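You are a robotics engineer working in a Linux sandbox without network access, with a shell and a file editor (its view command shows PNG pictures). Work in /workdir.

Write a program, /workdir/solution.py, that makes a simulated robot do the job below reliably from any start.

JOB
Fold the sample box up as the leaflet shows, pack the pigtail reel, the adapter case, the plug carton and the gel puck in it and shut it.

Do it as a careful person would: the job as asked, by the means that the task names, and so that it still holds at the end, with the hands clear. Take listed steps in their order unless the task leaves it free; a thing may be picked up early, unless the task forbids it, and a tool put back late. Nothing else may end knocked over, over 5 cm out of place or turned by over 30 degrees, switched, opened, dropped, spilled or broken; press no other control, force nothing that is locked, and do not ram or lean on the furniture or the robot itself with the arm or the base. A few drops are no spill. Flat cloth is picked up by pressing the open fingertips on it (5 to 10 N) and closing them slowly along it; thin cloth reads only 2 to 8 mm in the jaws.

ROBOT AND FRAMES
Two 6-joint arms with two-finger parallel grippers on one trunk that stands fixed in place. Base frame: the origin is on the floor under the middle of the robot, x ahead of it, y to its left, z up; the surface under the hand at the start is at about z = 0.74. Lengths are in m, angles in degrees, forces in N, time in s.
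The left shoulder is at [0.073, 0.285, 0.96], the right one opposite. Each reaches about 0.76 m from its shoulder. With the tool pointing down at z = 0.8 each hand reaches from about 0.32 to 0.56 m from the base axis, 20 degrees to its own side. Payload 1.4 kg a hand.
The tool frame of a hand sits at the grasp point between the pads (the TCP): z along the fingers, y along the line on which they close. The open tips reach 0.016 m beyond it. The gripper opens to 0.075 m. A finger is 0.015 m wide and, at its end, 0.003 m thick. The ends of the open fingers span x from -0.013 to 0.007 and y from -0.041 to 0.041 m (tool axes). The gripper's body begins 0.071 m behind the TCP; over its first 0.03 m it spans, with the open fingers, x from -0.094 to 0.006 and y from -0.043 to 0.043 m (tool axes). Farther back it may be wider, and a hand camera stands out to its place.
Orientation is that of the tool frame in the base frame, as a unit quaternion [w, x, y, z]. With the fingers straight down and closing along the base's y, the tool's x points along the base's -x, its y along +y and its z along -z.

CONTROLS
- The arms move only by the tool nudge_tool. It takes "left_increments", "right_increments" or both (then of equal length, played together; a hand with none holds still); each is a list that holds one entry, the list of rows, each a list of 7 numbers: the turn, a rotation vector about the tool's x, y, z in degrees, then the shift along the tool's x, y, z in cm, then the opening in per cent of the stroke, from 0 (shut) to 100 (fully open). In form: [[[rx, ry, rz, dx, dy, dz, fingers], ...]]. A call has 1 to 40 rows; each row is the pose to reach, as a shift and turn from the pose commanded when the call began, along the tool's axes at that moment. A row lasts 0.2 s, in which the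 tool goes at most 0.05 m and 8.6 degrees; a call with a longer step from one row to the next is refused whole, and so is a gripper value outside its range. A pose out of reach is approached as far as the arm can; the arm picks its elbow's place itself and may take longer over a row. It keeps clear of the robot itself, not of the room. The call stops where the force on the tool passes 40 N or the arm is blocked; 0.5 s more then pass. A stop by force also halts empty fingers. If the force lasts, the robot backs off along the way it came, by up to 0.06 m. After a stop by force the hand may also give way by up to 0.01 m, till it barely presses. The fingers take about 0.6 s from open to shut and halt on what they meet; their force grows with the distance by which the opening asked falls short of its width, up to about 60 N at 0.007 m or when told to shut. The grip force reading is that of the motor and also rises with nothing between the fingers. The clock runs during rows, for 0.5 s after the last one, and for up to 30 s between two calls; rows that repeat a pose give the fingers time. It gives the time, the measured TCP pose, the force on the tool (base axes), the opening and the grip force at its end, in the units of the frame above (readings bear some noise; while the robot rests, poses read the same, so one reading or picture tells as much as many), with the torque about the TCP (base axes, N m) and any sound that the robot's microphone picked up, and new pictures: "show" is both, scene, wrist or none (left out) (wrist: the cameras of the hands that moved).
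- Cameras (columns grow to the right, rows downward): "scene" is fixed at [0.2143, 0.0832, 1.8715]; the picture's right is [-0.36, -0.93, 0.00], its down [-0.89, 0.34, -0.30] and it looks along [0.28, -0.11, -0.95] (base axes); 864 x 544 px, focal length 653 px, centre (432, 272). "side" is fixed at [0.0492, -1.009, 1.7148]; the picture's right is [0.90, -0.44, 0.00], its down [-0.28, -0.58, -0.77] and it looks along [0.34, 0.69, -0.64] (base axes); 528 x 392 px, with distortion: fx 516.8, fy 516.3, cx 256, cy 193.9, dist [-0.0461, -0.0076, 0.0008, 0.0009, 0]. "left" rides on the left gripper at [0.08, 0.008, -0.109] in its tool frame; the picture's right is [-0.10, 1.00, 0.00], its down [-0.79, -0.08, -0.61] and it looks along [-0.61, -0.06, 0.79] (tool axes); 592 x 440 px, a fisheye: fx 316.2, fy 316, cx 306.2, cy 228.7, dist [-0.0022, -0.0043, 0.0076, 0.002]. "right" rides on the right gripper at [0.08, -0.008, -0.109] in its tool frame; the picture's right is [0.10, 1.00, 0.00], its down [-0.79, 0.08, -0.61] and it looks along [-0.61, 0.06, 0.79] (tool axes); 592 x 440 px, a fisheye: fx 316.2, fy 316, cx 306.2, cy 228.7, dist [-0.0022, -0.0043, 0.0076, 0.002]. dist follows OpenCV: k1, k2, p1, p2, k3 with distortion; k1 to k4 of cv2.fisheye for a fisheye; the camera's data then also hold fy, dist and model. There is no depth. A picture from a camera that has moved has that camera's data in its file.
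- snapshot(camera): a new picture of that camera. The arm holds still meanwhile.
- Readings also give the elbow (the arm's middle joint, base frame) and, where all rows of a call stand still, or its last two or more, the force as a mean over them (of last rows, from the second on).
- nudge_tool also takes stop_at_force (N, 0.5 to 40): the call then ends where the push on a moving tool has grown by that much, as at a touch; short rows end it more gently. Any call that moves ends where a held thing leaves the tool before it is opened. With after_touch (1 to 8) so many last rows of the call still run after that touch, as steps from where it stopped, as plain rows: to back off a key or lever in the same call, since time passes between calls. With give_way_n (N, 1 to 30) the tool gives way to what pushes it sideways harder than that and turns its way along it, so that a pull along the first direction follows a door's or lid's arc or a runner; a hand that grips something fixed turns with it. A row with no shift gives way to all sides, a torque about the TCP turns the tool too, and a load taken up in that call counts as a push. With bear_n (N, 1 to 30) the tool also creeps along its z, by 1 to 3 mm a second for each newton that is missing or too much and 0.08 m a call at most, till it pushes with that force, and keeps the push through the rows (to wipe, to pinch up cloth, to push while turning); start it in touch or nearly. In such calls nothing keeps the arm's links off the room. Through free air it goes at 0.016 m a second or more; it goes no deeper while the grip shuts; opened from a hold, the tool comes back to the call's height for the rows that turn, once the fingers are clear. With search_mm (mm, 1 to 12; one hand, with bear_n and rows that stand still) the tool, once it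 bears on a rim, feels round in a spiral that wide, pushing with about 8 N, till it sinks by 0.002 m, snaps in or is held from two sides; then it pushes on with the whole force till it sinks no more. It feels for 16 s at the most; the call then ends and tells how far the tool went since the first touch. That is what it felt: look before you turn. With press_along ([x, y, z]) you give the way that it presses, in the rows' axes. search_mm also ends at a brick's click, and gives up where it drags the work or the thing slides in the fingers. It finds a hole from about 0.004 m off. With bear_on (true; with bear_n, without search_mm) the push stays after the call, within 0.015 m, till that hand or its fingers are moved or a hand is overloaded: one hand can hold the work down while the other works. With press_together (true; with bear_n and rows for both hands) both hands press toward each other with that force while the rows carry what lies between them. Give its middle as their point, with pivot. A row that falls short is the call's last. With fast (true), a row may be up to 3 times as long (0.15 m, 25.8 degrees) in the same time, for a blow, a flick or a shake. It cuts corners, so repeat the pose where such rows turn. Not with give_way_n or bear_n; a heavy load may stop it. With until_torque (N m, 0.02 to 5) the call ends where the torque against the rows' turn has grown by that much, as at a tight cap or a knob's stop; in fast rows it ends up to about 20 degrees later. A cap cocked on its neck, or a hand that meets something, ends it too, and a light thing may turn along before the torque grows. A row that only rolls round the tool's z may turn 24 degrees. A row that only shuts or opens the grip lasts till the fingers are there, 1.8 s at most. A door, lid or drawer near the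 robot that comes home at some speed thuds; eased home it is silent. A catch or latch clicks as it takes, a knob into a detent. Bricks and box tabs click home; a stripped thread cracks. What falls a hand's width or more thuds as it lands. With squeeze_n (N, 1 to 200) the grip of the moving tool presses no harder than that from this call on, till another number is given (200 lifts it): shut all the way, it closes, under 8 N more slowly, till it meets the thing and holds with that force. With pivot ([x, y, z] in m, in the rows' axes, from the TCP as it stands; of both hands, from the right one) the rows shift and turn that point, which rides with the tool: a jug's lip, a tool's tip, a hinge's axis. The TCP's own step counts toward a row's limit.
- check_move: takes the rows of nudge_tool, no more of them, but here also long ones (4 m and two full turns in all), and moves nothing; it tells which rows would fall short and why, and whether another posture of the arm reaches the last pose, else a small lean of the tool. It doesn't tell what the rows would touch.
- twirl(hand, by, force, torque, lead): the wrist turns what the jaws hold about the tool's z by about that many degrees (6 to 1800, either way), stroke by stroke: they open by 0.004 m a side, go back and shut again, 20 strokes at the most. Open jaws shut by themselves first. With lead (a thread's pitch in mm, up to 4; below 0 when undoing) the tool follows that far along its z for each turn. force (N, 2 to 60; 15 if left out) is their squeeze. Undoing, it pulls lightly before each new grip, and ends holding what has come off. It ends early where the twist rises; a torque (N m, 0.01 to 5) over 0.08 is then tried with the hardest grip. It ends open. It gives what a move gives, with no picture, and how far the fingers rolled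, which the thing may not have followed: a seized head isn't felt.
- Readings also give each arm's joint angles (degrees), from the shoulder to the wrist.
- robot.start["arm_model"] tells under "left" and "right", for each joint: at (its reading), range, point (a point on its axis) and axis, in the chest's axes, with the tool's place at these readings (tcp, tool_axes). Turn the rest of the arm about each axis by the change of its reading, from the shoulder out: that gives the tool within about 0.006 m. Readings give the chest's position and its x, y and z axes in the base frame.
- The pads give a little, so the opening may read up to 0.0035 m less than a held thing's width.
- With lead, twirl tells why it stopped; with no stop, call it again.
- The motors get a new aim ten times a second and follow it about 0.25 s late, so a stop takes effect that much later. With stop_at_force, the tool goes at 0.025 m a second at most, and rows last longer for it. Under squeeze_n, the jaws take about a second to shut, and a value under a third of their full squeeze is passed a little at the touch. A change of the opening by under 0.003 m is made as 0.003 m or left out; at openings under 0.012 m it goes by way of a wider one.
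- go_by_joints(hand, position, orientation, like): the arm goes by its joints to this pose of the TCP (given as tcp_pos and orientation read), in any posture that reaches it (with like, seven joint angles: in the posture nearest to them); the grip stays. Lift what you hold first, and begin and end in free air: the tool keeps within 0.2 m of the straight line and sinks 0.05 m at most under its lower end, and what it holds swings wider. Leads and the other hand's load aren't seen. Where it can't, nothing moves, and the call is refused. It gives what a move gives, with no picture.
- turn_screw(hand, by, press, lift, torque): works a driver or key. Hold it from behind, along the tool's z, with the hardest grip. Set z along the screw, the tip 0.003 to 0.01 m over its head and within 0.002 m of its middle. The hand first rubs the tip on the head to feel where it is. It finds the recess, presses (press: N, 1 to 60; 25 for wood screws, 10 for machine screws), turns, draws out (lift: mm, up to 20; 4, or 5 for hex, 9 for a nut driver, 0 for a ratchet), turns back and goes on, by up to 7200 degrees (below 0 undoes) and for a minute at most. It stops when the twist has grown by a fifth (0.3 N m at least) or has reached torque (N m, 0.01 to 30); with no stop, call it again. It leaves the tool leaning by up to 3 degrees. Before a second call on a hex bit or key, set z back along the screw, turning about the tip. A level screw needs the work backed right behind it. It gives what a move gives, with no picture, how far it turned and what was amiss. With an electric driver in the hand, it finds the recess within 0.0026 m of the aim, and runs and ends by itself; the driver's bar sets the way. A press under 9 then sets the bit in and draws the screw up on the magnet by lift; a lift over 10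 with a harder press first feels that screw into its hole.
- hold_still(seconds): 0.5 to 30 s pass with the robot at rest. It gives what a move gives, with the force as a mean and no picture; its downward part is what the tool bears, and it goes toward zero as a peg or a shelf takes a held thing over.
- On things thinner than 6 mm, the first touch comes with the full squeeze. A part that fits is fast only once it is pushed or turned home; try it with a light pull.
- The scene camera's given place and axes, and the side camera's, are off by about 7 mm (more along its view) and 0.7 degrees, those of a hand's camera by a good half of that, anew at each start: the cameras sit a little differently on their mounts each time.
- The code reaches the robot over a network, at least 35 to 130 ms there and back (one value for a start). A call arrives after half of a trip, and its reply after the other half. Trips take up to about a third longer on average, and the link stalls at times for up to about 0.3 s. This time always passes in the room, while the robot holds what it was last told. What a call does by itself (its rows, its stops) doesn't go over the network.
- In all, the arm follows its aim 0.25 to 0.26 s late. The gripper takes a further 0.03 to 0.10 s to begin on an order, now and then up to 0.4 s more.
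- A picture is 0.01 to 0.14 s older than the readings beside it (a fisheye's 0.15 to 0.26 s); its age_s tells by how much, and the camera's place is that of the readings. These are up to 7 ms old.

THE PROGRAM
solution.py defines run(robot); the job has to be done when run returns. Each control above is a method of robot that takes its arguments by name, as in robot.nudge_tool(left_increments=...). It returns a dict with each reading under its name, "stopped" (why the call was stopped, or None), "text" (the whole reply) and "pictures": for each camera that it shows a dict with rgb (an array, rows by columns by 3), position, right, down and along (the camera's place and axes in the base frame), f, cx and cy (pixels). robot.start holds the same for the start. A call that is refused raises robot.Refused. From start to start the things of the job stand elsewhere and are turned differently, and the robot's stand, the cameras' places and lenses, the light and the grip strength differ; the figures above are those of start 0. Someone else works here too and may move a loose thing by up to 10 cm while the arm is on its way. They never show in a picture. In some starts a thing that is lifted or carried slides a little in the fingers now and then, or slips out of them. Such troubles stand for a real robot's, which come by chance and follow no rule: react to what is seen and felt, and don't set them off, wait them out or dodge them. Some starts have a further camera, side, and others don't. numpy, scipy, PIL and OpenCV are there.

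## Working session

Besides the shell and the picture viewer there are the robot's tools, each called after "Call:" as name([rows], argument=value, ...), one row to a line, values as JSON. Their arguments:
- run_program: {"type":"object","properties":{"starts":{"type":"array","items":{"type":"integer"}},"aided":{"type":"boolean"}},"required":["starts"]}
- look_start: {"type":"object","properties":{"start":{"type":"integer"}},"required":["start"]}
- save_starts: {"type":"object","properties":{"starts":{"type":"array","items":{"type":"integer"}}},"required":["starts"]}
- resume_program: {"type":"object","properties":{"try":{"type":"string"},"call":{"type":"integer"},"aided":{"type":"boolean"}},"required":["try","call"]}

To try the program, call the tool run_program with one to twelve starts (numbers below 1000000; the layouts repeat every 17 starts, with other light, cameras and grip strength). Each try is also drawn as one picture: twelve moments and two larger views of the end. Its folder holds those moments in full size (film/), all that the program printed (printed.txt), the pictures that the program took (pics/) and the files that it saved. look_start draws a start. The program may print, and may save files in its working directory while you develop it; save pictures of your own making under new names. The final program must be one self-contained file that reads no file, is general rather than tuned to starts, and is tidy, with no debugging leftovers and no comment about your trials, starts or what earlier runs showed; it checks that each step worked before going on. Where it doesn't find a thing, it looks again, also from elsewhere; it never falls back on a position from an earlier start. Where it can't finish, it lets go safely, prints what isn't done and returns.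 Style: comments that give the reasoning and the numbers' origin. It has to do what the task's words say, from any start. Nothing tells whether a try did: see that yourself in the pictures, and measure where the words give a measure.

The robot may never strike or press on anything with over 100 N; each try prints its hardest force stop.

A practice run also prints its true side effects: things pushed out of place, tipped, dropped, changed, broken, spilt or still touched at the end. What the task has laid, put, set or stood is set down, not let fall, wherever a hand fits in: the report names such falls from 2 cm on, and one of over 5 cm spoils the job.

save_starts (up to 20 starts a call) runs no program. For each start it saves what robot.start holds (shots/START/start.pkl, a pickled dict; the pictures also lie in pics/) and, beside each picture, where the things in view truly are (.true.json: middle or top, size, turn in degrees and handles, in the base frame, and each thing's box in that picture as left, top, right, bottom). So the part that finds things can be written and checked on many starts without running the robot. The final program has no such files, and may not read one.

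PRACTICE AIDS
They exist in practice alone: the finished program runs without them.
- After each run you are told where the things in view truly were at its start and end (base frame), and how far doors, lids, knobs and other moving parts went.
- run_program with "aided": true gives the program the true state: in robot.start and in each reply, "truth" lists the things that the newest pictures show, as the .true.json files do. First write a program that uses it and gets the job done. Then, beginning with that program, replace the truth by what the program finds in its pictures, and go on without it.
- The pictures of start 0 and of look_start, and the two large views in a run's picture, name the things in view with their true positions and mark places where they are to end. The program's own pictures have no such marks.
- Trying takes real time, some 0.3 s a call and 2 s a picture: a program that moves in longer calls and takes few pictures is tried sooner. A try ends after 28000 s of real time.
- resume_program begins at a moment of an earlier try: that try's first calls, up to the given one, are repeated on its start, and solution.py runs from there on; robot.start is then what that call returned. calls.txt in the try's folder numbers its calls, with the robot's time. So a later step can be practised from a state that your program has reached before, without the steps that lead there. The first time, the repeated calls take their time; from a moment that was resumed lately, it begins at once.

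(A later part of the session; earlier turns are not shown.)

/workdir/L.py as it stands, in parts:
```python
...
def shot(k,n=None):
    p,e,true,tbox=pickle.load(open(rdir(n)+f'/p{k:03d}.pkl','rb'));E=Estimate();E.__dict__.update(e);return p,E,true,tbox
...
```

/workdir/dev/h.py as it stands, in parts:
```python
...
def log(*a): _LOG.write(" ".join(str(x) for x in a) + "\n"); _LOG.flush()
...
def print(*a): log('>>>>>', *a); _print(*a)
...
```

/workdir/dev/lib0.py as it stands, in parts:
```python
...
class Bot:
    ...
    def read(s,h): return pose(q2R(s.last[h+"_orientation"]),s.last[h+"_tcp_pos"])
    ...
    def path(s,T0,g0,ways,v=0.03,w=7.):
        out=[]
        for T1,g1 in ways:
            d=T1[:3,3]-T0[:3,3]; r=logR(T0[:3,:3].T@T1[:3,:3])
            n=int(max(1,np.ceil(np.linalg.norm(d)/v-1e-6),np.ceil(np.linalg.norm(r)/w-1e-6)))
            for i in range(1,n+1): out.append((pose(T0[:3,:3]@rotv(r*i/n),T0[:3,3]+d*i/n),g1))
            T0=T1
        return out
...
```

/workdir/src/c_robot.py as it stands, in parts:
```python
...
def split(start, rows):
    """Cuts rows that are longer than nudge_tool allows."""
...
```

Call:
run_program(starts=[13,14,15,16,29], aided=true)

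```text
start 13: the program ran to its end; ended at 1127 s after 780 calls; force stops 0; side effects: none; picture: runs/081_start13/film.png
truly, at the start (base frame, m): sample box middle [0.339, -0.072, 0.741], turned -90.0 degrees; pigtail reel middle [0.511, 0.26, 0.75], turned 164.0 degrees; sample box inside top [0.341, -0.072, 0.743], turned -90.0 degrees; adapter case middle [0.432, -0.279, 0.75], turned -165.0 degrees; plug carton middle [0.254, 0.15, 0.749], turned -80.0 degrees; gel puck middle [0.231, -0.272, 0.749], turned 55.0 degrees; sample box left front ear middle [0.237, 0.042, 0.741], turned to -0.0 degrees (shut 90.0, open 0.0); sample box left side middle [0.339, 0.042, 0.741], turned to 0.0 degrees (shut 90.0, open 0.0); sample box right side middle [0.339, -0.186, 0.741], turned to 0.0 degrees (shut 90.0, open 0.0); sample box right front ear middle [0.237, -0.186, 0.741], turned to -0.0 degrees (shut 90.0, open 0.0); sample box front wall middle [0.24, -0.072, 0.741], turned to -0.0 degrees (shut 90.0, open 0.0); sample box wall top middle [0.214, -0.072, 0.741], turned to -0.0 degrees (shut 90.0, open 0.0); sample box inner wall middle [0.188, -0.072, 0.741], turned to 0.0 degrees (shut 90.0, open 0.0); sample box left back ear middle [0.438, 0.042, 0.741], turned to 0.0 degrees (shut 90.0, open 0.0); sample box right back ear middle [0.438, -0.186, 0.741], turned to 0.0 degrees (shut 90.0, open 0.0); sample box back wall middle [0.438, -0.072, 0.741], turned to -0.0 degrees (shut 90.0, open 0.0)
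truly, at the end (base frame, m): sample box middle [0.435, 0.031, 0.741], turned -180.0 degrees; pigtail reel middle [0.395, 0.06, 0.753], turned 64.0 degrees; sample box inside top [0.435, 0.03, 0.743], turned -180.0 degrees; adapter case middle [0.468, 0.054, 0.753], turned -177.0 degrees; plug carton middle [0.405, -0.001, 0.752], turned -179.0 degrees; gel puck middle [0.473, -0.002, 0.752], turned -129.0 degrees; sample box right front ear middle [0.372, 0.104, 0.764], turned to 89.6 degrees (shut 90.0, open 0.0); sample box wall top middle [0.435, 0.105, 0.787], turned to 82.6 degrees (shut 90.0, open 0.0); sample box front wall middle [0.435, 0.108, 0.764], turned to 89.4 degrees (shut 90.0, open 0.0); sample box inner wall middle [0.435, 0.101, 0.765], turned to 96.4 degrees (shut 90.0, open 0.0); sample box lid flap middle [0.435, 0.097, 0.763], turned to 84.8 degrees (shut 90.0, open 0.0); sample box left front ear middle [0.498, 0.105, 0.764], turned to 89.6 degrees (shut 90.0, open 0.0); sample box right side middle [0.344, 0.031, 0.764], turned to 89.6 degrees (shut 90.0, open 0.0); sample box right lid wing middle [0.348, 0.026, 0.767], turned to 87.6 degrees (shut 90.0, open 0.0); sample box lid middle [0.435, 0.024, 0.784], turned to 94.8 degrees (shut 90.0, open 0.0); sample box right back ear middle [0.37, -0.043, 0.764], turned to 89.5 degrees (shut 90.0, open 0.0)
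truly, parts that move: sample box left front ear turns from 90 (shut) to 0 (open) degrees: -0 at the start, -14.5 to 140.5 on the way, 89.6 at the end; sample box left side turns from 90 (shut) to 0 (open) degrees: 0 at the start, 0 to 141.4 on the way, 89.6 at the end; sample box right side turns from 90 (shut) to 0 (open) degrees: 0 at the start, 0 to 144.2 on the way, 89.6 at the end; sample box right front ear turns from 90 (shut) to 0 (open) degrees: -0 at the start, -22.6 to 140.7 on the way, 89.6 at the end; sample box front wall turns from 90 (shut) to 0 (open) degrees: -0 at the start, -0 to 92.3 on the way, 89.4 at the end; sample box wall top turns from 90 (shut) to 0 (open) degrees: -0 at the start, -1.2 to 98.5 on the way, 82.6 at the end; sample box inner wall turns from 90 (shut) to 0 (open) degrees: 0 at the start, -0.4 to 109.4 on the way, 96.4 at the end; sample box left back ear turns from 90 (shut) to 0 (open) degrees: 0 at the start, -16.9 to 141.1 on the way, 89.4 at the end
While clearing the table: stopped in row 18 (left hand): the held thing left the tool; the commanded pose is now the measured one.
While packing: stopped in row 28 (right hand): the held thing left the tool; the commanded pose is now the measured one.

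start 14: the program ran to its end; ended at 1139 s after 795 calls; force stops 0; side effects: none; picture: runs/081_start14/film.png
truly, at the start (base frame, m): sample box middle [0.5, 0.054, 0.741], turned 88.0 degrees; pigtail reel middle [0.454, 0.324, 0.75], turned 90.0 degrees; sample box inside top [0.498, 0.054, 0.743], turned 88.0 degrees; adapter case middle [0.388, -0.256, 0.75], turned 51.0 degrees; plug carton middle [0.338, 0.27, 0.749], turned -139.0 degrees; gel puck middle [0.49, -0.141, 0.749], turned -25.0 degrees; sample box right lid wing middle [0.308, 0.165, 0.741], turned to 0.0 degrees (shut 90.0, open 0.0); sample box right back ear middle [0.406, 0.171, 0.741], turned to 0.0 degrees (shut 90.0, open 0.0); sample box lid middle [0.307, 0.061, 0.741], turned to 0.0 degrees (shut 90.0, open 0.0); sample box back wall middle [0.401, 0.057, 0.741], turned to -0.0 degrees (shut 90.0, open 0.0); sample box left lid wing middle [0.3, -0.043, 0.741], turned to 0.0 degrees (shut 90.0, open 0.0); sample box right side middle [0.504, 0.168, 0.741], turned to 0.0 degrees (shut 90.0, open 0.0); sample box left back ear middle [0.397, -0.057, 0.741], turned to 0.0 degrees (shut 90.0, open 0.0); sample box lid flap middle [0.217, 0.064, 0.741], turned to 0.0 degrees (shut 90.0, open 0.0); sample box left side middle [0.496, -0.06, 0.741], turned to 0.0 degrees (shut 90.0, open 0.0); sample box right front ear middle [0.606, 0.164, 0.741], turned to -0.0 degrees (shut 90.0, open 0.0)
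truly, at the end (base frame, m): sample box middle [0.436, 0.033, 0.741], turned -178.0 degrees; pigtail reel middle [0.395, 0.061, 0.753], turned 56.0 degrees; sample box inside top [0.436, 0.031, 0.743], turned -178.0 degrees; adapter case middle [0.466, 0.056, 0.753], turned 4.0 degrees; plug carton middle [0.406, -0.001, 0.752], turned 1.0 degrees; gel puck middle [0.476, 0.004, 0.752], turned 178.0 degrees; sample box right front ear middle [0.37, 0.104, 0.764], turned to 89.6 degrees (shut 90.0, open 0.0); sample box wall top middle [0.434, 0.106, 0.787], turned to 77.9 degrees (shut 90.0, open 0.0); sample box front wall middle [0.433, 0.11, 0.764], turned to 89.5 degrees (shut 90.0, open 0.0); sample box inner wall middle [0.434, 0.103, 0.766], turned to 101.0 degrees (shut 90.0, open 0.0); sample box lid flap middle [0.434, 0.098, 0.764], turned to 85.6 degrees (shut 90.0, open 0.0); sample box left front ear middle [0.497, 0.108, 0.764], turned to 89.6 degrees (shut 90.0, open 0.0); sample box right side middle [0.344, 0.03, 0.764], turned to 89.5 degrees (shut 90.0, open 0.0); sample box right lid wing middle [0.348, 0.026, 0.767], turned to 87.6 degrees (shut 90.0, open 0.0); sample box right back ear middle [0.372, -0.042, 0.764], turned to 90.1 degrees (shut 90.0, open 0.0); sample box lid middle [0.436, 0.026, 0.784], turned to 94.2 degrees (shut 90.0, open 0.0)
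truly, parts that move: sample box right lid wing turns from 90 (shut) to 0 (open) degrees: 0 at the start, 0 to 149.7 on the way, 87.6 at the end; sample box right back ear turns from 90 (shut) to 0 (open) degrees: 0 at the start, -19.9 to 141 on the way, 90.1 at the end; sample box lid turns from 90 (shut) to 0 (open) degrees: 0 at the start, -1.6 to 94.2 on the way, 94.2 at the end; sample box back wall turns from 90 (shut) to 0 (open) degrees: -0 at the start, -1.9 to 90.6 on the way, 87.2 at the end; sample box left lid wing turns from 90 (shut) to 0 (open) degrees: 0 at the start, -0.1 to 150.1 on the way, 87.6 at the end; sample box right side turns from 90 (shut) to 0 (open) degrees: 0 at the start, 0 to 143.1 on the way, 89.5 at the end; sample box left back ear turns from 90 (shut) to 0 (open) degrees: 0 at the start, -17.3 to 141.7 on the way, 89.5 at the end; sample box lid flap turns from 90 (shut) to 0 (open) degrees: 0 at the start, -1.5 to 125.1 on the way, 85.6 at the end

start 15: the program ran to its end; ended at 1045 s after 721 calls; force stops 0; side effects: none; picture: runs/081_start15/film.png
truly, at the start (base frame, m): sample box middle [0.439, -0.009, 0.741], turned -107.0 degrees; pigtail reel middle [0.535, 0.178, 0.75], turned 21.0 degrees; sample box inside top [0.441, -0.009, 0.743], turned -107.0 degrees; adapter case middle [0.479, -0.255, 0.75], turned -163.0 degrees; plug carton middle [0.419, 0.188, 0.749], turned -15.0 degrees; gel puck middle [0.347, -0.304, 0.749], turned 100.0 degrees; sample box right front ear middle [0.309, -0.089, 0.741], turned to -0.0 degrees (shut 90.0, open 0.0); sample box right side middle [0.406, -0.118, 0.741], turned to 0.0 degrees (shut 90.0, open 0.0); sample box front wall middle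 [0.344, 0.019, 0.741], turned to -0.0 degrees (shut 90.0, open 0.0); sample box wall top middle [0.319, 0.027, 0.741], turned to -0.0 degrees (shut 90.0, open 0.0); sample box inner wall middle [0.295, 0.034, 0.741], turned to 0.0 degrees (shut 90.0, open 0.0); sample box right back ear middle [0.501, -0.146, 0.741], turned to 0.0 degrees (shut 90.0, open 0.0); sample box back wall middle [0.534, -0.037, 0.741], turned to -0.0 degrees (shut 90.0, open 0.0); sample box left front ear middle [0.374, 0.129, 0.741], turned to -0.0 degrees (shut 90.0, open 0.0); sample box left side middle [0.472, 0.1, 0.741], turned to 0.0 degrees (shut 90.0, open 0.0); sample box right lid wing middle [0.597, -0.165, 0.741], turned to 0.0 degrees (shut 90.0, open 0.0)
truly, at the end (base frame, m): sample box middle [0.425, 0.042, 0.741], turned -177.0 degrees; pigtail reel middle [0.382, 0.068, 0.753], turned -29.0 degrees; sample box inside top [0.425, 0.04, 0.743], turned -177.0 degrees; adapter case middle [0.455, 0.065, 0.753], turned -175.0 degrees; plug carton middle [0.395, 0.008, 0.752], turned -177.0 degrees; gel puck middle [0.462, 0.011, 0.752], turned 128.0 degrees; sample box right front ear middle [0.357, 0.112, 0.764], turned to 89.6 degrees (shut 90.0, open 0.0); sample box wall top middle [0.42, 0.115, 0.787], turned to 82.3 degrees (shut 90.0, open 0.0); sample box front wall middle [0.42, 0.119, 0.764], turned to 89.4 degrees (shut 90.0, open 0.0); sample box inner wall middle [0.421, 0.112, 0.765], turned to 96.7 degrees (shut 90.0, open 0.0); sample box lid flap middle [0.421, 0.107, 0.762], turned to 85.2 degrees (shut 90.0, open 0.0); sample box left front ear middle [0.483, 0.119, 0.764], turned to 89.6 degrees (shut 90.0, open 0.0); sample box right side middle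 [0.333, 0.037, 0.764], turned to 89.6 degrees (shut 90.0, open 0.0); sample box right back ear middle [0.363, -0.035, 0.764], turned to 90.5 degrees (shut 90.0, open 0.0); sample box right lid wing middle [0.337, 0.032, 0.766], turned to 87.6 degrees (shut 90.0, open 0.0); sample box lid middle [0.425, 0.035, 0.783], turned to 94.6 degrees (shut 90.0, open 0.0)
truly, parts that move: sample box right front ear turns from 90 (shut) to 0 (open) degrees: -0 at the start, -13 to 141.6 on the way, 89.6 at the end; sample box right side turns from 90 (shut) to 0 (open) degrees: 0 at the start, 0 to 140.7 on the way, 89.6 at the end; sample box front wall turns from 90 (shut) to 0 (open) degrees: -0 at the start, -0 to 91.9 on the way, 89.4 at the end; sample box wall top turns from 90 (shut) to 0 (open) degrees: -0 at the start, -0.3 to 98.8 on the way, 82.3 at the end; sample box inner wall turns from 90 (shut) to 0 (open) degrees: 0 at the start, 0 to 110.4 on the way, 96.7 at the end; sample box right back ear turns from 90 (shut) to 0 (open) degrees: 0 at the start, -14.7 to 141.6 on the way, 90.5 at the end; sample box back wall turns from 90 (shut) to 0 (open) degrees: -0 at the start, -4.5 to 90.6 on the way, 87.5 at the end; sample box left front ear turns from 90 (shut) to 0 (open) degrees: -0 at the start, -24.3 to 141.8 on the way, 89.6 at the end

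start 16: the program ran to its end; ended at 1123 s after 779 calls; force stops 0; side effects: none; picture: runs/081_start16/film.png
truly, at the start (base frame, m): sample box middle [0.437, 0.063, 0.741], turned -79.0 degrees; pigtail reel middle [0.584, 0.304, 0.75], turned -98.0 degrees; sample box inside top [0.438, 0.063, 0.743], turned -79.0 degrees; adapter case middle [0.445, -0.138, 0.75], turned 108.0 degrees; plug carton middle [0.314, 0.245, 0.749], turned 143.0 degrees; gel puck middle [0.682, -0.114, 0.749], turned 14.0 degrees; sample box left front ear middle [0.315, 0.155, 0.741], turned to -0.0 degrees (shut 90.0, open 0.0); sample box left side middle [0.414, 0.175, 0.741], turned to 0.0 degrees (shut 90.0, open 0.0); sample box front wall middle [0.339, 0.043, 0.741], turned to -0.0 degrees (shut 90.0, open 0.0); sample box wall top middle [0.314, 0.038, 0.741], turned to -0.0 degrees (shut 90.0, open 0.0); sample box left back ear middle [0.511, 0.194, 0.741], turned to 0.0 degrees (shut 90.0, open 0.0); sample box inner wall middle [0.289, 0.033, 0.741], turned to 0.0 degrees (shut 90.0, open 0.0); sample box back wall middle [0.534, 0.082, 0.741], turned to -0.0 degrees (shut 90.0, open 0.0); sample box left lid wing middle [0.609, 0.203, 0.741], turned to 0.0 degrees (shut 90.0, open 0.0); sample box right front ear middle [0.359, -0.069, 0.741], turned to -0.0 degrees (shut 90.0, open 0.0); sample box right side middle [0.459, -0.049, 0.741], turned to 0.0 degrees (shut 90.0, open 0.0)
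truly, at the end (base frame, m): sample box middle [0.436, 0.051, 0.741], turned -175.0 degrees; pigtail reel middle [0.391, 0.072, 0.753], turned 173.0 degrees; sample box inside top [0.436, 0.05, 0.743], turned -175.0 degrees; adapter case middle [0.464, 0.076, 0.753], turned 7.0 degrees; plug carton middle [0.407, 0.011, 0.752], turned 5.0 degrees; gel puck middle [0.479, 0.021, 0.752], turned 73.0 degrees; sample box right front ear middle [0.367, 0.119, 0.764], turned to 89.6 degrees (shut 90.0, open 0.0); sample box wall top middle [0.43, 0.125, 0.787], turned to 83.5 degrees (shut 90.0, open 0.0); sample box front wall middle [0.429, 0.128, 0.764], turned to 89.4 degrees (shut 90.0, open 0.0); sample box inner wall middle [0.43, 0.121, 0.765], turned to 95.6 degrees (shut 90.0, open 0.0); sample box lid flap middle [0.43, 0.117, 0.763], turned to 85.8 degrees (shut 90.0, open 0.0); sample box left front ear middle [0.492, 0.13, 0.764], turned to 89.6 degrees (shut 90.0, open 0.0); sample box right side middle [0.344, 0.044, 0.764], turned to 89.5 degrees (shut 90.0, open 0.0); sample box right lid wing middle [0.349, 0.04, 0.767], turned to 87.6 degrees (shut 90.0, open 0.0); sample box lid middle [0.436, 0.045, 0.784], turned to 94.0 degrees (shut 90.0, open 0.0); sample box right back ear middle [0.376, -0.027, 0.764], turned to 90.5 degrees (shut 90.0, open 0.0)
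truly, parts that move: sample box left front ear turns from 90 (shut) to 0 (open) degrees: -0 at the start, -23.4 to 141.6 on the way, 89.6 at the end; sample box left side turns from 90 (shut) to 0 (open) degrees: 0 at the start, 0 to 144.6 on the way, 89.5 at the end; sample box front wall turns from 90 (shut) to 0 (open) degrees: -0 at the start, -0 to 92 on the way, 89.4 at the end; sample box wall top turns from 90 (shut) to 0 (open) degrees: -0 at the start, -0.2 to 98.7 on the way, 83.5 at the end; sample box left back ear turns from 90 (shut) to 0 (open) degrees: 0 at the start, -25.6 to 141.3 on the way, 89.5 at the end; sample box inner wall turns from 90 (shut) to 0 (open) degrees: 0 at the start, -0.3 to 108.7 on the way, 95.6 at the end; sample box back wall turns from 90 (shut) to 0 (open) degrees: -0 at the start, -4.7 to 90.6 on the way, 87.2 at the end; sample box left lid wing turns from 90 (shut) to 0 (open) degrees: 0 at the start, 0 to 149.5 on the way, 87.6 at the end
While clearing the table: stopped in row 24 (right hand): the held thing left the tool; the commanded pose is now the measured one.

start 29: the program ran to its end; ended at 1077 s after 732 calls; force stops 0; side effects: none; picture: runs/081_start29/film.png
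truly, at the start (base frame, m): sample box middle [0.371, -0.143, 0.741], turned -65.0 degrees; pigtail reel middle [0.397, 0.168, 0.75], turned 39.0 degrees; sample box inside top [0.373, -0.142, 0.743], turned -65.0 degrees; adapter case middle [0.528, -0.331, 0.75], turned 129.0 degrees; plug carton middle [0.349, 0.071, 0.749], turned -70.0 degrees; gel puck middle [0.45, -0.312, 0.749], turned 85.0 degrees; sample box left side middle [0.323, -0.039, 0.741], turned to 0.0 degrees (shut 90.0, open 0.0); sample box left front ear middle [0.231, -0.082, 0.741], turned to -0.0 degrees (shut 90.0, open 0.0); sample box left back ear middle [0.413, 0.002, 0.741], turned to 0.0 degrees (shut 90.0, open 0.0); sample box front wall middle [0.281, -0.185, 0.741], turned to -0.0 degrees (shut 90.0, open 0.0); sample box wall top middle [0.258, -0.195, 0.741], turned to -0.0 degrees (shut 90.0, open 0.0); sample box back wall middle [0.461, -0.101, 0.741], turned to -0.0 degrees (shut 90.0, open 0.0); sample box inner wall middle [0.234, -0.206, 0.741], turned to 0.0 degrees (shut 90.0, open 0.0); sample box left lid wing middle [0.505, 0.034, 0.741], turned to 0.0 degrees (shut 90.0, open 0.0); sample box right front ear middle [0.327, -0.289, 0.741], turned to -0.0 degrees (shut 90.0, open 0.0); sample box lid middle [0.546, -0.062, 0.741], turned to 0.0 degrees (shut 90.0, open 0.0)
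truly, at the end (base frame, m): sample box middle [0.431, 0.049, 0.741], turned -177.0 degrees; pigtail reel middle [0.389, 0.075, 0.753], turned 117.0 degrees; sample box inside top [0.431, 0.047, 0.743], turned -177.0 degrees; adapter case middle [0.464, 0.072, 0.753], turned -174.0 degrees; plug carton middle [0.402, 0.014, 0.752], turned -177.0 degrees; gel puck middle [0.471, 0.017, 0.752], turned 123.0 degrees; sample box wall top middle [0.427, 0.122, 0.787], turned to 82.5 degrees (shut 90.0, open 0.0); sample box right front ear middle [0.364, 0.119, 0.764], turned to 89.6 degrees (shut 90.0, open 0.0); sample box front wall middle [0.427, 0.126, 0.764], turned to 89.4 degrees (shut 90.0, open 0.0); sample box inner wall middle [0.427, 0.118, 0.765], turned to 96.5 degrees (shut 90.0, open 0.0); sample box lid flap middle [0.427, 0.114, 0.763], turned to 85.2 degrees (shut 90.0, open 0.0); sample box left front ear middle [0.49, 0.126, 0.764], turned to 89.6 degrees (shut 90.0, open 0.0); sample box right side middle [0.339, 0.044, 0.764], turned to 89.6 degrees (shut 90.0, open 0.0); sample box right lid wing middle [0.344, 0.039, 0.766], turned to 87.6 degrees (shut 90.0, open 0.0); sample box lid middle [0.431, 0.042, 0.784], turned to 94.5 degrees (shut 90.0, open 0.0); sample box right back ear middle [0.369, -0.028, 0.764], turned to 90.1 degrees (shut 90.0, open 0.0)
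truly, parts that move: sample box left side turns from 90 (shut) to 0 (open) degrees: 0 at the start, 0 to 143.6 on the way, 89.6 at the end; sample box left front ear turns from 90 (shut) to 0 (open) degrees: -0 at the start, -20.8 to 141.3 on the way, 89.6 at the end; sample box left back ear turns from 90 (shut) to 0 (open) degrees: 0 at the start, -21.8 to 141.4 on the way, 89.5 at the end; sample box front wall turns from 90 (shut) to 0 (open) degrees: -0 at the start, -0 to 91.8 on the way, 89.4 at the end; sample box wall top turns from 90 (shut) to 0 (open) degrees: -0 at the start, -0 to 98.5 on the way, 82.5 at the end; sample box back wall turns from 90 (shut) to 0 (open) degrees: -0 at the start, -3.1 to 90.6 on the way, 87.2 at the end; sample box inner wall turns from 90 (shut) to 0 (open) degrees: 0 at the start, -0.2 to 109.4 on the way, 96.5 at the end; sample box left lid wing turns from 90 (shut) to 0 (open) degrees: 0 at the start, -0.4 to 150 on the way, 87.6 at the end
```

```bash
cd /workdir; sed -i 's/held thing left|heard: click|again False/held thing left|heard: click|again False|near (2[5-9]|3[0-9])|anchor/' summ; ./summ 5
```

```text
## 081_start13 lid_shut call 780 t=1127
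 [57] >>>>> While clearing the table: stopped in row 18 (left hand): the held thing left the tool; the commanded pose is now t
edges_in [641] >>>>> While packing: stopped in row 28 (right hand): the held thing left the tool; the commanded pose is now the measure
## 081_start14 lid_shut call 795 t=1139
## 081_start15 lid_shut call 721 t=1045
## 081_start16 lid_shut call 779 t=1123
 [48] >>>>> While clearing the table: stopped in row 24 (right hand): the held thing left the tool; the commanded pose is now 
## 081_start29 lid_shut call 732 t=1077
```

```bash
cd /workdir && cat src/d_items.py
```

```text
# ---------------------------------------------------------------- the four items

GENTLE = 8  # N: holds these light things and doesn't dent the carton
# Two rows in the box, with room for the fingers round each item and for the lid's wings and flap at the walls.
PLACES = {"adapter case": (-0.036, -0.026), "pigtail reel": (0.042, -0.025),
          "plug carton": (0.032, 0.034), "gel puck": (-0.042, 0.032)}


def own_hand(item):
    return "left" if item.pose[1, 3] > 0 else "right"


def spot(rig, items):
    """Looks for the items in one view after another, until all are found."""
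    for item in items:
        item.pose = None
    for pic in views(rig):
        for item in items:
            if item.pose is None:
                item.pose = find_item(pic, rig.estimate.camera(pic), item)
        if all(item.pose is not None for item in items):
            return
    raise Trouble(" and ".join(f"the {item.name}" for item in items if item.pose is None) + " can't be found")


def obstacles(rig, but):
    """Points on the box and on the other items."""
    others = [apply(item.pose, item.corners) for item in rig.items if item is not but and item.pose is not None]
    return np.concatenate([rig.estimate.rim(), *others])


def room(points, place):
    return np.linalg.norm(points[:, :2] - place[:2], axis=1).min()


def plan_grasp(rig, hand, item, goal):
    """A grip across the item's width, in its own frame, that suits both where it lies and goal(grip)."""
    def grip(option):
        yaw, lean, tilt = option
        R = turn(yaw * UP) @ turn(lean * Y) @ turn(tilt * X)
        return tool(-R[:, 2], R[:, 0], (0.005 + 0.006 * sin(abs(lean)) + item.width / 2 * sin(abs(tilt))) * UP)

    def cost(option):
        clear = min(room(others, apply(item.pose @ grip(option), finger(s, opening(item)))) for s in (-1, 1))
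        return abs(option[1]) / 6 + abs(option[2]) + max(0, 0.025 - clear) * 1000

    def poses(option):
        G = grip(option)
        return [shift(height * UP) @ T for T in (item.pose @ G, goal(G) @ G) for height in (0, 0.055)]

    others = obstacles(rig, item)
    others = others[(others[:, 2] > TABLE + 0.008) | (others[:, 2] == others[:, 2].max())]
    yaws, tilts = (range(0, 360, 30), [0]) if item.round else ((0, 180), (0, -5, 5, -10, 10))
    return grip(easiest(hand, [(y, a, t) for y in yaws for a in range(-48, 49, 6) for t in tilts], poses, cost))


def opening(item):
    return min(STROKE, item.width + 0.026)


def check_hold(rig, hand, item):
    """The pads give, so the jaws read up to 3.5 mm less than the width."""
    if not -0.006 < rig.arms[hand].gap_read - item.width < 0.004:
        raise Trouble(f"the {item.name} isn't in the jaws")


def pick(rig, hand, item, goal):
    """Takes the item where the hand's camera now sees it; gives the grip in the item's frame."""
    arm, G = rig.arms[hand], plan_grasp(rig, hand, item, goal)
    travel(rig, hand, shift(0.045 * UP) @ item.pose @ G, opening(item))
    for _ in range(5):
        pic = rig.picture(hand)
        T = find_item(pic, rig.estimate.camera(pic), item)
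        if T is None:
            raise Trouble(f"the {item.name} is no longer where it was")
        yaw = yaw_of(item.pose) + (0 if item.round else wrap(yaw_of(T) - yaw_of(item.pose), 180))
        before, item.pose = item.pose, pose(turn(yaw * UP), T[:3, 3])
        if np.linalg.norm(before[:3, 3] - T[:3, 3]) > 0.03 or abs(yaw - yaw_of(before)) > 15:
            rig.note(f"{item.name} has moved", hand)
            G = plan_grasp(rig, hand, item, goal)
            travel(rig, hand, shift(0.045 * UP) @ item.pose @ G)
            continue
        above = shift(0.03 * UP) @ item.pose @ G
        if np.linalg.norm(apply(above, TIP) - apply(arm.pose(), TIP)) < 0.003:
            break
        arm.trim()
        rig.go(hand, Leg(above))
    rig.go(hand, Leg(item.pose @ G, step=0.008), Leg(item.pose @ G, 0, wait=7), squeeze_n=GENTLE)
    check_hold(rig, hand, item)
    return G


def carry(rig, hand, item, G, goal):
    """Takes the held item to a point over goal, as low as the things on the way allow; gives its height there.

    The item and the flared fingers fit into a cone of 45 degrees with a flat end of 0.07 m radius."""
    start, tops, legs = rig.arms[hand].aimed_pose(), obstacles(rig, item), []
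    first, last = joints(hand, start)[0], joints(hand, shift(0.03 * UP) @ goal @ G)[0]
    for t in np.linspace(0, 1, 21):
        R = (tool_at(hand, (1 - t) * first + t * last) @ inv(G))[:3, :3]
        foot = (1 - t) * (start @ inv(G))[:3, 3] + t * goal[:3, 3]
        beyond = np.maximum(0, np.linalg.norm(tops[:, :2] - foot[:2], axis=1) - 0.07)
        foot[2] = max(TABLE + 0.016, np.max(tops[:, 2] + 0.014 - beyond))
        legs.append(Leg(pose(R, foot) @ G, step=0.02 if legs else 0.008))
    rig.go(hand, *legs)
    check_hold(rig, hand, item)
    return foot[2] - goal[2, 3]


def set_down(rig, hand, item, G, goal):
    T = goal @ G
    rig.go(hand, Leg(shift(0.008 * UP) @ T, step=0.012), Leg(T, push=-2 * UP, step=0.005, wait=1))
    check_hold(rig, hand, item)
    rig.go(hand, Leg(T, item.width + 0.01, wait=3), Leg(shift(0.06 * UP) @ T, step=0.012), sliding=True)
    item.pose = goal
    rig.note(f"{item.name} put down", hand)


def is_aside(rig, item):
    x, y = item.pose[:2, 3]
    return abs(y) > 0.39 and 0.28 < x < 0.52


def set_aside(rig, item, mat):
    """Moves an item out of the way of the folding, to a place well on the mat that its hand reaches with ease."""
    hand, others = own_hand(item), obstacles(rig, item)

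    def badness(place):
        lack = max(0, 0.065 - room(others, place), 0.06 - cv2.pointPolygonTest(mat, tuple(place), True))
        return 20 * lack + abs(place[0] - 0.36) + 2 * abs(abs(place[1]) - 0.43)

    places = [np.array([x, y * SIDE[hand]]) for x in np.arange(0.3, 0.51, 0.01) for y in np.arange(0.4, 0.481, 0.01)]
    place = min(places, key=badness)

    def goal(G):
        """The item turned so that the hand's camera comes to face the robot."""
        return on_table(*place, 180 - yaw_of(G))

    G = pick(rig, hand, item, goal)
    carry(rig, hand, item, G, goal(G))
    set_down(rig, hand, item, G, goal(G))


def in_box(rig, item):
    """The item's pose in the box if it lies clear of where the wings and the flap come down, else None."""
    P = inv(rig.estimate.box()) @ item.pose
    x, y, _ = apply(P, item.corners).T
    return P if abs(x).max() < 0.083 and y.min() > -0.064 and y.max() < 0.076 else None


def free_place(rig, item):
    """The item's own place in the box, or a mirror image of it where something else has come to lie there."""
    def footprint(thing, P):
        return cv2.convexHull(np.float32(1000 * apply(P, thing.corners * 1.15)[:, :2]))

    def overlap(P):
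        return sum(cv2.intersectConvexConvex(footprint(item, P), footprint(other, other.packed))[0]
                   for other in rig.items if other.packed is not None)

    x, y = PLACES[item.name]
    return min((shift([a * x, b * y, CARD]) for a, b in ((1, 1), (-1, 1), (1, -1), (-1, -1))), key=overlap)


def pack(rig, item):
    hand, place = own_hand(item), free_place(rig, item)
    park(rig, OTHER[hand])

    def in_place(G):
        """Of the turns that look alike, the one that leaves the hand's camera most towards its shoulder."""
        P = rig.estimate.box() @ place
        turns = [pose(turn(yaw * UP)) for yaw in range(0, 360, 30 if item.round else 180)]
        return place @ max(turns, key=lambda R: (P @ R @ G)[:3, 0] @ (shoulder(hand) - P[:3, 3]))

    G = pick(rig, hand, item, lambda G: rig.estimate.box() @ in_place(G))
    P, origin = in_place(G), item.pose
    height = carry(rig, hand, item, G, rig.estimate.box() @ P)
    try:
        home_in(rig, hand, lambda: shift(height * UP) @ rig.estimate.box() @ P @ G, 0.003)
    except Trouble:
        # The box isn't where it was, so the item goes back to where it came from, well above wherever the box is.
        check_hold(rig, hand, item)
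        travel(rig, hand, shift(0.03 * UP) @ origin @ G)
        set_down(rig, hand, item, G, origin)
        raise
    set_down(rig, hand, item, G, rig.estimate.box() @ P)
    item.packed = P


def check_packed(rig, pics):
    """Notes where the pictures show the items. One that they don't show stays where it was put."""
    for item in rig.items:
        found = (find_item(pic, rig.estimate.camera(pic), item) for pic in pics)
        T = next((T for T in found if T is not None), None)
        if T is not None:
            item.pose = T
            item.packed = in_box(rig, item)
        rig.note(f"{item.name} seen {T is not None} packed {item.packed is not None}", item=item)
```

```bash
cd /workdir && sed -n '/^# -* finding things on the table/,$p' src/b_vision.py
```

```text
# ---------------------------------------------------------------- finding things on the table

CELL = 0.002
GRID = np.stack(np.meshgrid(np.arange(0.05, 0.9, CELL), np.arange(-0.66, 0.66, CELL), indexing="ij"), -1)


def table_pixels(pic, camera, height):
    """The picture's pixel for each cell of the level plane at this height over the table."""
    P = apply(inv(camera), np.dstack([GRID, np.full(GRID.shape[:2], TABLE + height)]))
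    uv = project(pic, P)
    uv[P[..., 2] < 0.3 * np.linalg.norm(P, axis=2)] = -9
    return uv


def large_patches(mask, area):
    """The places of the cells that belong to patches of at least this area."""
    _, labels, stats, _ = cv2.connectedComponentsWithStats(mask)
    return GRID[np.isin(labels, 1 + np.flatnonzero(stats[1:, cv2.CC_STAT_AREA] * CELL**2 > area))]


def find_mat(pics, cameras):
    """The mat's outline, as far as these pictures show it."""
    seen = np.any([sample(evidence(pic), table_pixels(pic, camera, 0)) < 0 for pic, camera in zip(pics, cameras)], 0)
    return cv2.convexHull(np.float32(large_patches(cv2.erode(np.uint8(seen), np.ones((3, 3), np.uint8)), 0.01)))


def find_stand(pic, camera):
    """The places beyond the work that the leaflet's white stand covers in the picture from above."""
    a, b, light = np.moveaxis(sample(colours(pic), table_pixels(pic, camera, 0)), -1, 0)
    white = (a > 0.15) & (a < 0.5) & (abs(b) < 0.2) & (light > -0.3) & (GRID[..., 0] > 0.53)
    return large_patches(cv2.morphologyEx(np.uint8(white), cv2.MORPH_OPEN, np.ones((4, 4), np.uint8)), 0.004)


def find_box(pic, camera, angles, near=None):
    """The box's rough pose from a picture that shows most of it, or None. The box may be known to be near a pose."""
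    seen = np.pad(sample(evidence(pic), table_pixels(pic, camera, 0))[::2, ::2], 80)
    middle = np.array([0.42, 0, TABLE]) if near is None else near[:3, 3]
    far = np.maximum(0, np.linalg.norm(GRID[::2, ::2] - middle[:2], axis=2) - 0.15) * (near is not None)
    eye, best = camera[:3, 3] - middle, (0.35, None)
    for yaw in np.arange(-180, 180, 4) if near is None else yaw_of(near) + np.arange(-60, 61, 4):
        stamp = np.zeros((161, 161), np.float32)
        for name, F in frames(angles).items():
            P = apply(pose(turn(yaw * UP)) @ F, OUTLINES[name])
            P = eye + (P - eye) * eye[2] / np.maximum(eye[2] - P[:, 2:], 0.01)
            cv2.fillPoly(stamp, [np.int32(P[:, 1::-1] / (2 * CELL) + 80.5)], 1)
        share = cv2.matchTemplate(seen, stamp, cv2.TM_CCORR) / (stamp.sum() + 1)
        _, score, _, (j, i) = cv2.minMaxLoc(share - 4 * far)
        if score > best[0]:
            best = (score, on_table(*GRID[2 * i, 2 * j], yaw))
    return best[1]


class Item:
    """A thing to pack: its size (no width: round), a test for its colour, the area that colour covers."""

    def __init__(self, name, length, width, height, colour, area):
        self.name, self.length, self.width, self.height = name, length, width or length, height
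        self.round, self.colour, self.area = not width, colour, area
        ring = ([(cos(a), sin(a)) for a in range(0, 360, 10)] if self.round else [(1, 1), (-1, 1), (-1, -1), (1, -1)])
        self.corners = np.array([(x * length / 2, y * self.width / 2, z) for x, y in ring for z in (0, height)])
        self.pose = None  # where it was last seen or put
        self.packed = None  # its pose in the box, once it is in there


def make_items():
    """Sizes were measured in pictures; the colour tests take log red/green and log blue/green less the mat's."""
    return [Item("pigtail reel", 0.054, 0, 0.020, lambda a, b: (a > 0.2) & (a < 0.48) & (b < -0.42), 10e-4),
            Item("adapter case", 0.068, 0.046, 0.020, lambda a, b: (a < -0.12) & (b < -0.2), 15e-4),
            Item("plug carton", 0.080, 0.036, 0.019, lambda a, b: (a < 0.22) & (b > 0.25), 13e-4),
            Item("gel puck", 0.042, 0, 0.018, lambda a, b: (a > 0.76) & (b < -0.3), 9e-4)]


def item_outline(pic, item, P):
    """Points on the outline of an item at P in the camera's frame, their pixels and outward normals."""
    hull = cv2.convexHull(project(pic, apply(P, item.corners)).astype(np.float32), returnPoints=False)[:, 0]
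    points, along = [], []
    for a, b in zip(item.corners[hull], item.corners[np.roll(hull, -1)]):
        n = max(1, round(np.linalg.norm(b - a) / 0.005))
        points += [a + (b - a) * (i + 0.5) / n for i in range(n)]
        along += [unit(b - a)] * n
    points = np.array(points)
    uv = project(pic, apply(P, points))
    t = project(pic, apply(P, points + 0.001 * np.array(along))) - uv
    normal = np.c_[t[:, 1], -t[:, 0]] / (np.linalg.norm(t, axis=1)[:, None] + 1e-9)
    return points, uv, normal * np.sign(((uv - uv.mean(0)) * normal).sum(1))[:, None]


def fit_item(pic, camera, item, T):
    """Refines an item's pose from its outline against mat or card; gives it with the share of outline that fits."""
    c, card = cv2.GaussianBlur(colours(pic), (0, 0), 0.7)[..., :2], evidence(pic) > 0
    grounds = [np.zeros(2)] + [np.median(c[card], 0)] * int(card.sum() > 3000)
    contrast = np.float32(np.min([np.linalg.norm(c - ground, axis=2) for ground in grounds], 0))
    Ci, x = inv(camera), np.zeros(6)
    # Seen from close by, its size tells the item's height better than the arm's joints do.
    tilt, height = (2, 8) if "hand" in pic else (0.3, 1)
    spread = [tilt, tilt, 0.01 if item.round else 25, 20, 20, height]
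    pixels_per_mm = pic["f"] / np.linalg.norm(T[:3, 3] - camera[:3, 3]) / 1000
    for reach in np.maximum(np.array([14, 9, 5, 3, 2]) * pixels_per_mm, 2.5):
        points, uv, normal = item_outline(pic, item, Ci @ nudged(T, x))
        s = np.arange(-reach - 3, reach + 3.01, 0.5)
        line, i = sample(contrast, uv[:, None] + normal[:, None] * s[:, None], 9), np.arange(6, len(s) - 6)
        edge = (line[:, i - 4] > 0.2) & (line[:, i + 6] < 0.11)
        fall = np.minimum(line[:, i - 2], 0.32) - line[:, i + 2]
        score = np.where(edge, fall * (1 - 0.5 * (s[i] / reach) ** 2), 0)
        window, found = i[score.argmax(1)][:, None] + np.arange(-6, 4), score.max(1) > 0.04
        seen = uv + normal * steepest(-np.take_along_axis(line, window, 1), s[window])[:, None]

        def residual(x):
            return ((project(pic, apply(Ci @ nudged(T, x), points)) - seen) * normal).sum(1)

        x = solve(residual, x, spread, np.geomspace(reach / 2, max(0.8, reach / 6), 3), found)
    return nudged(T, x), np.mean(found & (abs(residual(x)) < max(2.0, 1.5 * pixels_per_mm)))


def find_item(pic, camera, item):
    """Looks for an item lying anywhere in the picture; its pose or None."""
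    a, b, _ = np.moveaxis(sample(colours(pic), table_pixels(pic, camera, item.height)), -1, 0)
    patches = cv2.morphologyEx(np.uint8(item.colour(a, b)), cv2.MORPH_CLOSE, np.ones((7, 7), np.uint8))
    count, labels, stats, _ = cv2.connectedComponentsWithStats(patches)
    best = (0.45, None)
    for k in range(1, count):
        if not 0.2 < stats[k, cv2.CC_STAT_AREA] * CELL**2 / item.area < 3.5:
            continue
        cells = GRID[labels == k]
        long = np.linalg.eigh(np.cov(cells.T))[1][:, 1]
        for extra in (0,) if item.round else (0, 60, -60):
            guess = on_table(*cells.mean(0), np.degrees(np.arctan2(long[1], long[0])) + extra)
            T, share = fit_item(pic, camera, item, guess)
            if share > best[0]:
                best = (share, T)
    return best[1]
```

```bash
cd /workdir && for r in 081_start13 081_start16; do echo "## $r"; grep -n -B5 -A5 ">>>>>" runs/$r/log.txt | sed -E 's/box [0-9. -]+ y-?[0-9]+ t0 e\[[^]]*\]-?[0-9]+//' | cut -c1-200; done
```

```text
## 081_start13
1-[6] survey: 253/9 141/2 199/5  
2-[18] adapter case put down: [0.36, -0.427, 0.75] 180.0 0 err [ 0. -3.] r tip[358  20  64] miss[0 3 0][1 0 0] g55.9/0 F[0 0 0]  
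3-[38] gel puck put down: [0.461, -0.423, 0.749] 129.0 0 err [-1. -7.] r tip[360 119  61] miss[ 1  2 -4][0 0 0] g52.1/0 F[0 0 0]  
4-[49] pigtail reel put down: [0.361, 0.428, 0.75] 176.0 0 err [-1.  2.] l tip[-504   26   65] miss[-3  1  0][0 1 0] g64.2/0 F[1 0 0]  
5-[57] !! stopped in row 18 (left hand): the held thing left the tool; the commanded pose is now the measured one ['stopped in row 18 (left hand): the held thing left the tool; the commanded pose is n
6:>>>>> While clearing the table: stopped in row 18 (left hand): the held thing left the tool; the commanded pose is now the measured one.
7-[81] plug carton put down: [0.456, 0.431, 0.749] -1.0 0 err [-6. -1.] l tip[-502  114   64] miss[-1  0 -1][0 0 0] g46.4/0 F[ 0 -1  0]  
8-=== mark clear_table call 82 t=134
9-[87] survey: 254/9 154/1 200/2  
10-[91] look left 114/1 l tip[-117  102   32] miss[ 3 -3  1][ 0  0 -1] g0.0/44 F[-1 -1  0]  
11-[94] look left 108/0 l tip[-116   97   25] miss[-1  0 -2][0 0 0] g0.0/44 F[ 0  2 -2]  
--
159-[612] pigtail reel put down: [0.364, -0.002, 0.753] 112.0 0 err [1. 8.] l tip[ 40 -23  67] miss[-3  2 -1][0 0 0] g63.8/0 F[ 0 -1 -1]  
160-[623] look left 112/0 l tip[30 34 69] miss[3 0 5][ 1 -1  0] g35.3/13 F[-2 -2  0]  
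161-[626] look left 111/1 l tip[31 33 67] miss[-1 -1  1][0 0 0] g35.3/12 F[-2 -3 -1]  
162-[629] plug carton put down: [0.415, -0.034, 0.752] -130.0 0 err [ 2. 11.] l tip[33 37 68] miss[0 3 0][ 0 -1  0] g45.6/0 F[ 1  1 -1]  
163-[641] !! stopped in row 28 (right hand): the held thing left the tool; the commanded pose is now the measured one ['heard: thud', 'stopped in row 28 (right hand): the held thing left the tool; the
164:>>>>> While packing: stopped in row 28 (right hand): the held thing left the tool; the commanded pose is now the measured one.
165-[655] survey: 383/2 210/1 159/1  
166-[668] look right 87/0 r tip[-34 -26  71] miss[-1 -1  4][-1  0  0] g45.6/10 F[3 0 0]  
167-[671] adapter case put down: [0.413, 0.051, 0.753] -130.0 0 err [-0. 16.] r tip[-39 -24  67] miss[-2  2 -3][-1  0  0] g55.9/0 F[1 1 0]  
168-[691] look right 98/2 r tip[-37  30  68] miss[ 1 -3  2][-1  0  0] g41.0/8 F[ 3 -1  0]  
169-[694] look right 94/3 r tip[-42  33  68] miss[0 2 0][0 0 0] g41.0/9 F[3 0 0]  
## 081_start16
1-[6] survey: 295/3 253/0 174/0  
2-[29] pigtail reel put down: [0.35, 0.426, 0.75] -97.0 0 err [10.  4.] l tip[-376    1   67] miss[3 3 1][ 1 -1  0] g64.0/0 F[ 0  0 -1]  
3-[40] plug carton put down: [0.459, 0.435, 0.749] -179.0 0 err [ 1. -5.] l tip[-364   97   64] miss[-3  0 -1][0 1 0] g45.5/0 F[ 0 -1 -1]  
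4-[48] !! stopped in row 24 (right hand): the held thing left the tool; the commanded pose is now the measured one ['stopped in row 24 (right hand): the held thing left the tool; the commanded pose is
5:>>>>> While clearing the table: stopped in row 24 (right hand): the held thing left the tool; the commanded pose is now the measured one.
6-[83] gel puck put down: [0.407, -0.454, 0.749] -21.0 0 err [ -7. -16.] r tip[ 515 -127   75] miss[2 2 6][ 1 -1  0] g52.5/0 F[-1  1 -1]  
7-=== mark clear_table call 84 t=130
8-[89] survey: 294/2 250/0 156/0  
9-[93] look left 154/0 l tip[-112 -100   23] miss[ 0 -3  0][0 0 0] g0.0/0 F[0 0 1]  
10-[96] look left 156/2 l tip[-109  -97   29] miss[2 3 2][ 1 -1 -1] g0.0/0 F[ 0  0 -1]  
```

```bash
cd /workdir && cat > t24.py <<'E'
exec(open('L.py').read())
import re,os
for d in sorted(glob.glob('runs/*')):
    if int(d[5:8])<55 or not os.path.exists(d+'/log.txt'): continue
    L=open(d+'/log.txt').read().split('\n')
    for i,l in enumerate(L):
        if l.startswith('>>>>>') and ('packing' in l or 'clearing' in l):
            m=[re.match(r'\[(\d+)\]',x) for x in L[:i]]; n=int([x for x in m if x][-1][1])
            ks=sorted(int(os.path.basename(f)[1:-4]) for f in glob.glob(d+'/p[0-9]*.pkl'))
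            try:
                a=shot(max(k for k in ks if k<=n),d[5:])[2]; k2=[k for k in ks if k>n][:1][0]; b=shot(k2,d[5:])[2]
            except Exception as e: print(d,n,e); continue
            print(d[5:],n,k2,l[12:100], 'THUD' if 'thud' in L[i-1] else '')
            for name in b:
                if isinstance(b[name],dict) and name in a and np.linalg.norm(np.array(a[name]['centre'])-b[name]['centre'])>.004 and 'box' not in name: print('     ',name,a[name]['centre'],a[name]['yaw'],'->',b[name]['centre'],b[name]['yaw'],'tilt',b[name]['tilt'])
E
python3 t24.py
```

```text
061_start2 60 71 clearing the table: stopped in row 10 (left hand): the held thing left the tool; the com 
      plug carton [0.317, 0.146, 0.749] -150.0 -> [0.342, 0.183, 0.749] -154.0 tilt 0
064_start2 52 63 clearing the table: stopped in row 25 (left hand): the held thing left the tool; the com 
      pigtail reel [0.402, 0.245, 0.75] -93.0 -> [0.379, 0.391, 0.75] -20.0 tilt 0
064_start2 84 90 clearing the table: stopped in row 11 (left hand): the held thing left the tool; the com 
      plug carton [0.317, 0.146, 0.749] -150.0 -> [0.347, 0.2, 0.749] -154.0 tilt 0
075_start7 765 776 packing: stopped in row 10 (left hand): the held thing left the tool; the commanded pose 
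      plug carton [0.456, 0.431, 0.749] -1.0 -> [0.451, 0.398, 0.749] -10.0 tilt 0
077_start4 695 706 packing: stopped in row 8 (right hand): the held thing left the tool; the commanded pose 
077_start4 720 731 packing: stopped in row 9 (right hand): the held thing left the tool; the commanded pose 
      adapter case [0.391, -0.46, 0.75] 82.0 -> [0.39, -0.444, 0.75] 87.0 tilt 0
077_start4 743 754 packing: stopped in row 28 (right hand): the held thing left the tool; the commanded pos THUD
      adapter case [0.39, -0.444, 0.75] 87.0 -> [0.397, -0.173, 0.75] 165.0 tilt 0
080_start12 29 32 clearing the table: the pigtail reel is no longer where it was. 
      pigtail reel [0.397, 0.168, 0.75] 39.0 -> [0.492, 0.195, 0.75] 40.0 tilt 0
081_start13 57 68 clearing the table: stopped in row 18 (left hand): the held thing left the tool; the com 
      plug carton [0.254, 0.15, 0.749] -80.0 -> [0.36, 0.285, 0.749] -41.0 tilt 0
081_start13 641 652 packing: stopped in row 28 (right hand): the held thing left the tool; the commanded pos THUD
      adapter case [0.36, -0.427, 0.75] 180.0 -> [0.388, -0.207, 0.75] -156.0 tilt 0
081_start16 48 59 clearing the table: stopped in row 24 (right hand): the held thing left the tool; the co 
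      adapter case [0.445, -0.138, 0.75] 108.0 -> [0.387, -0.371, 0.75] 22.0 tilt 0
```

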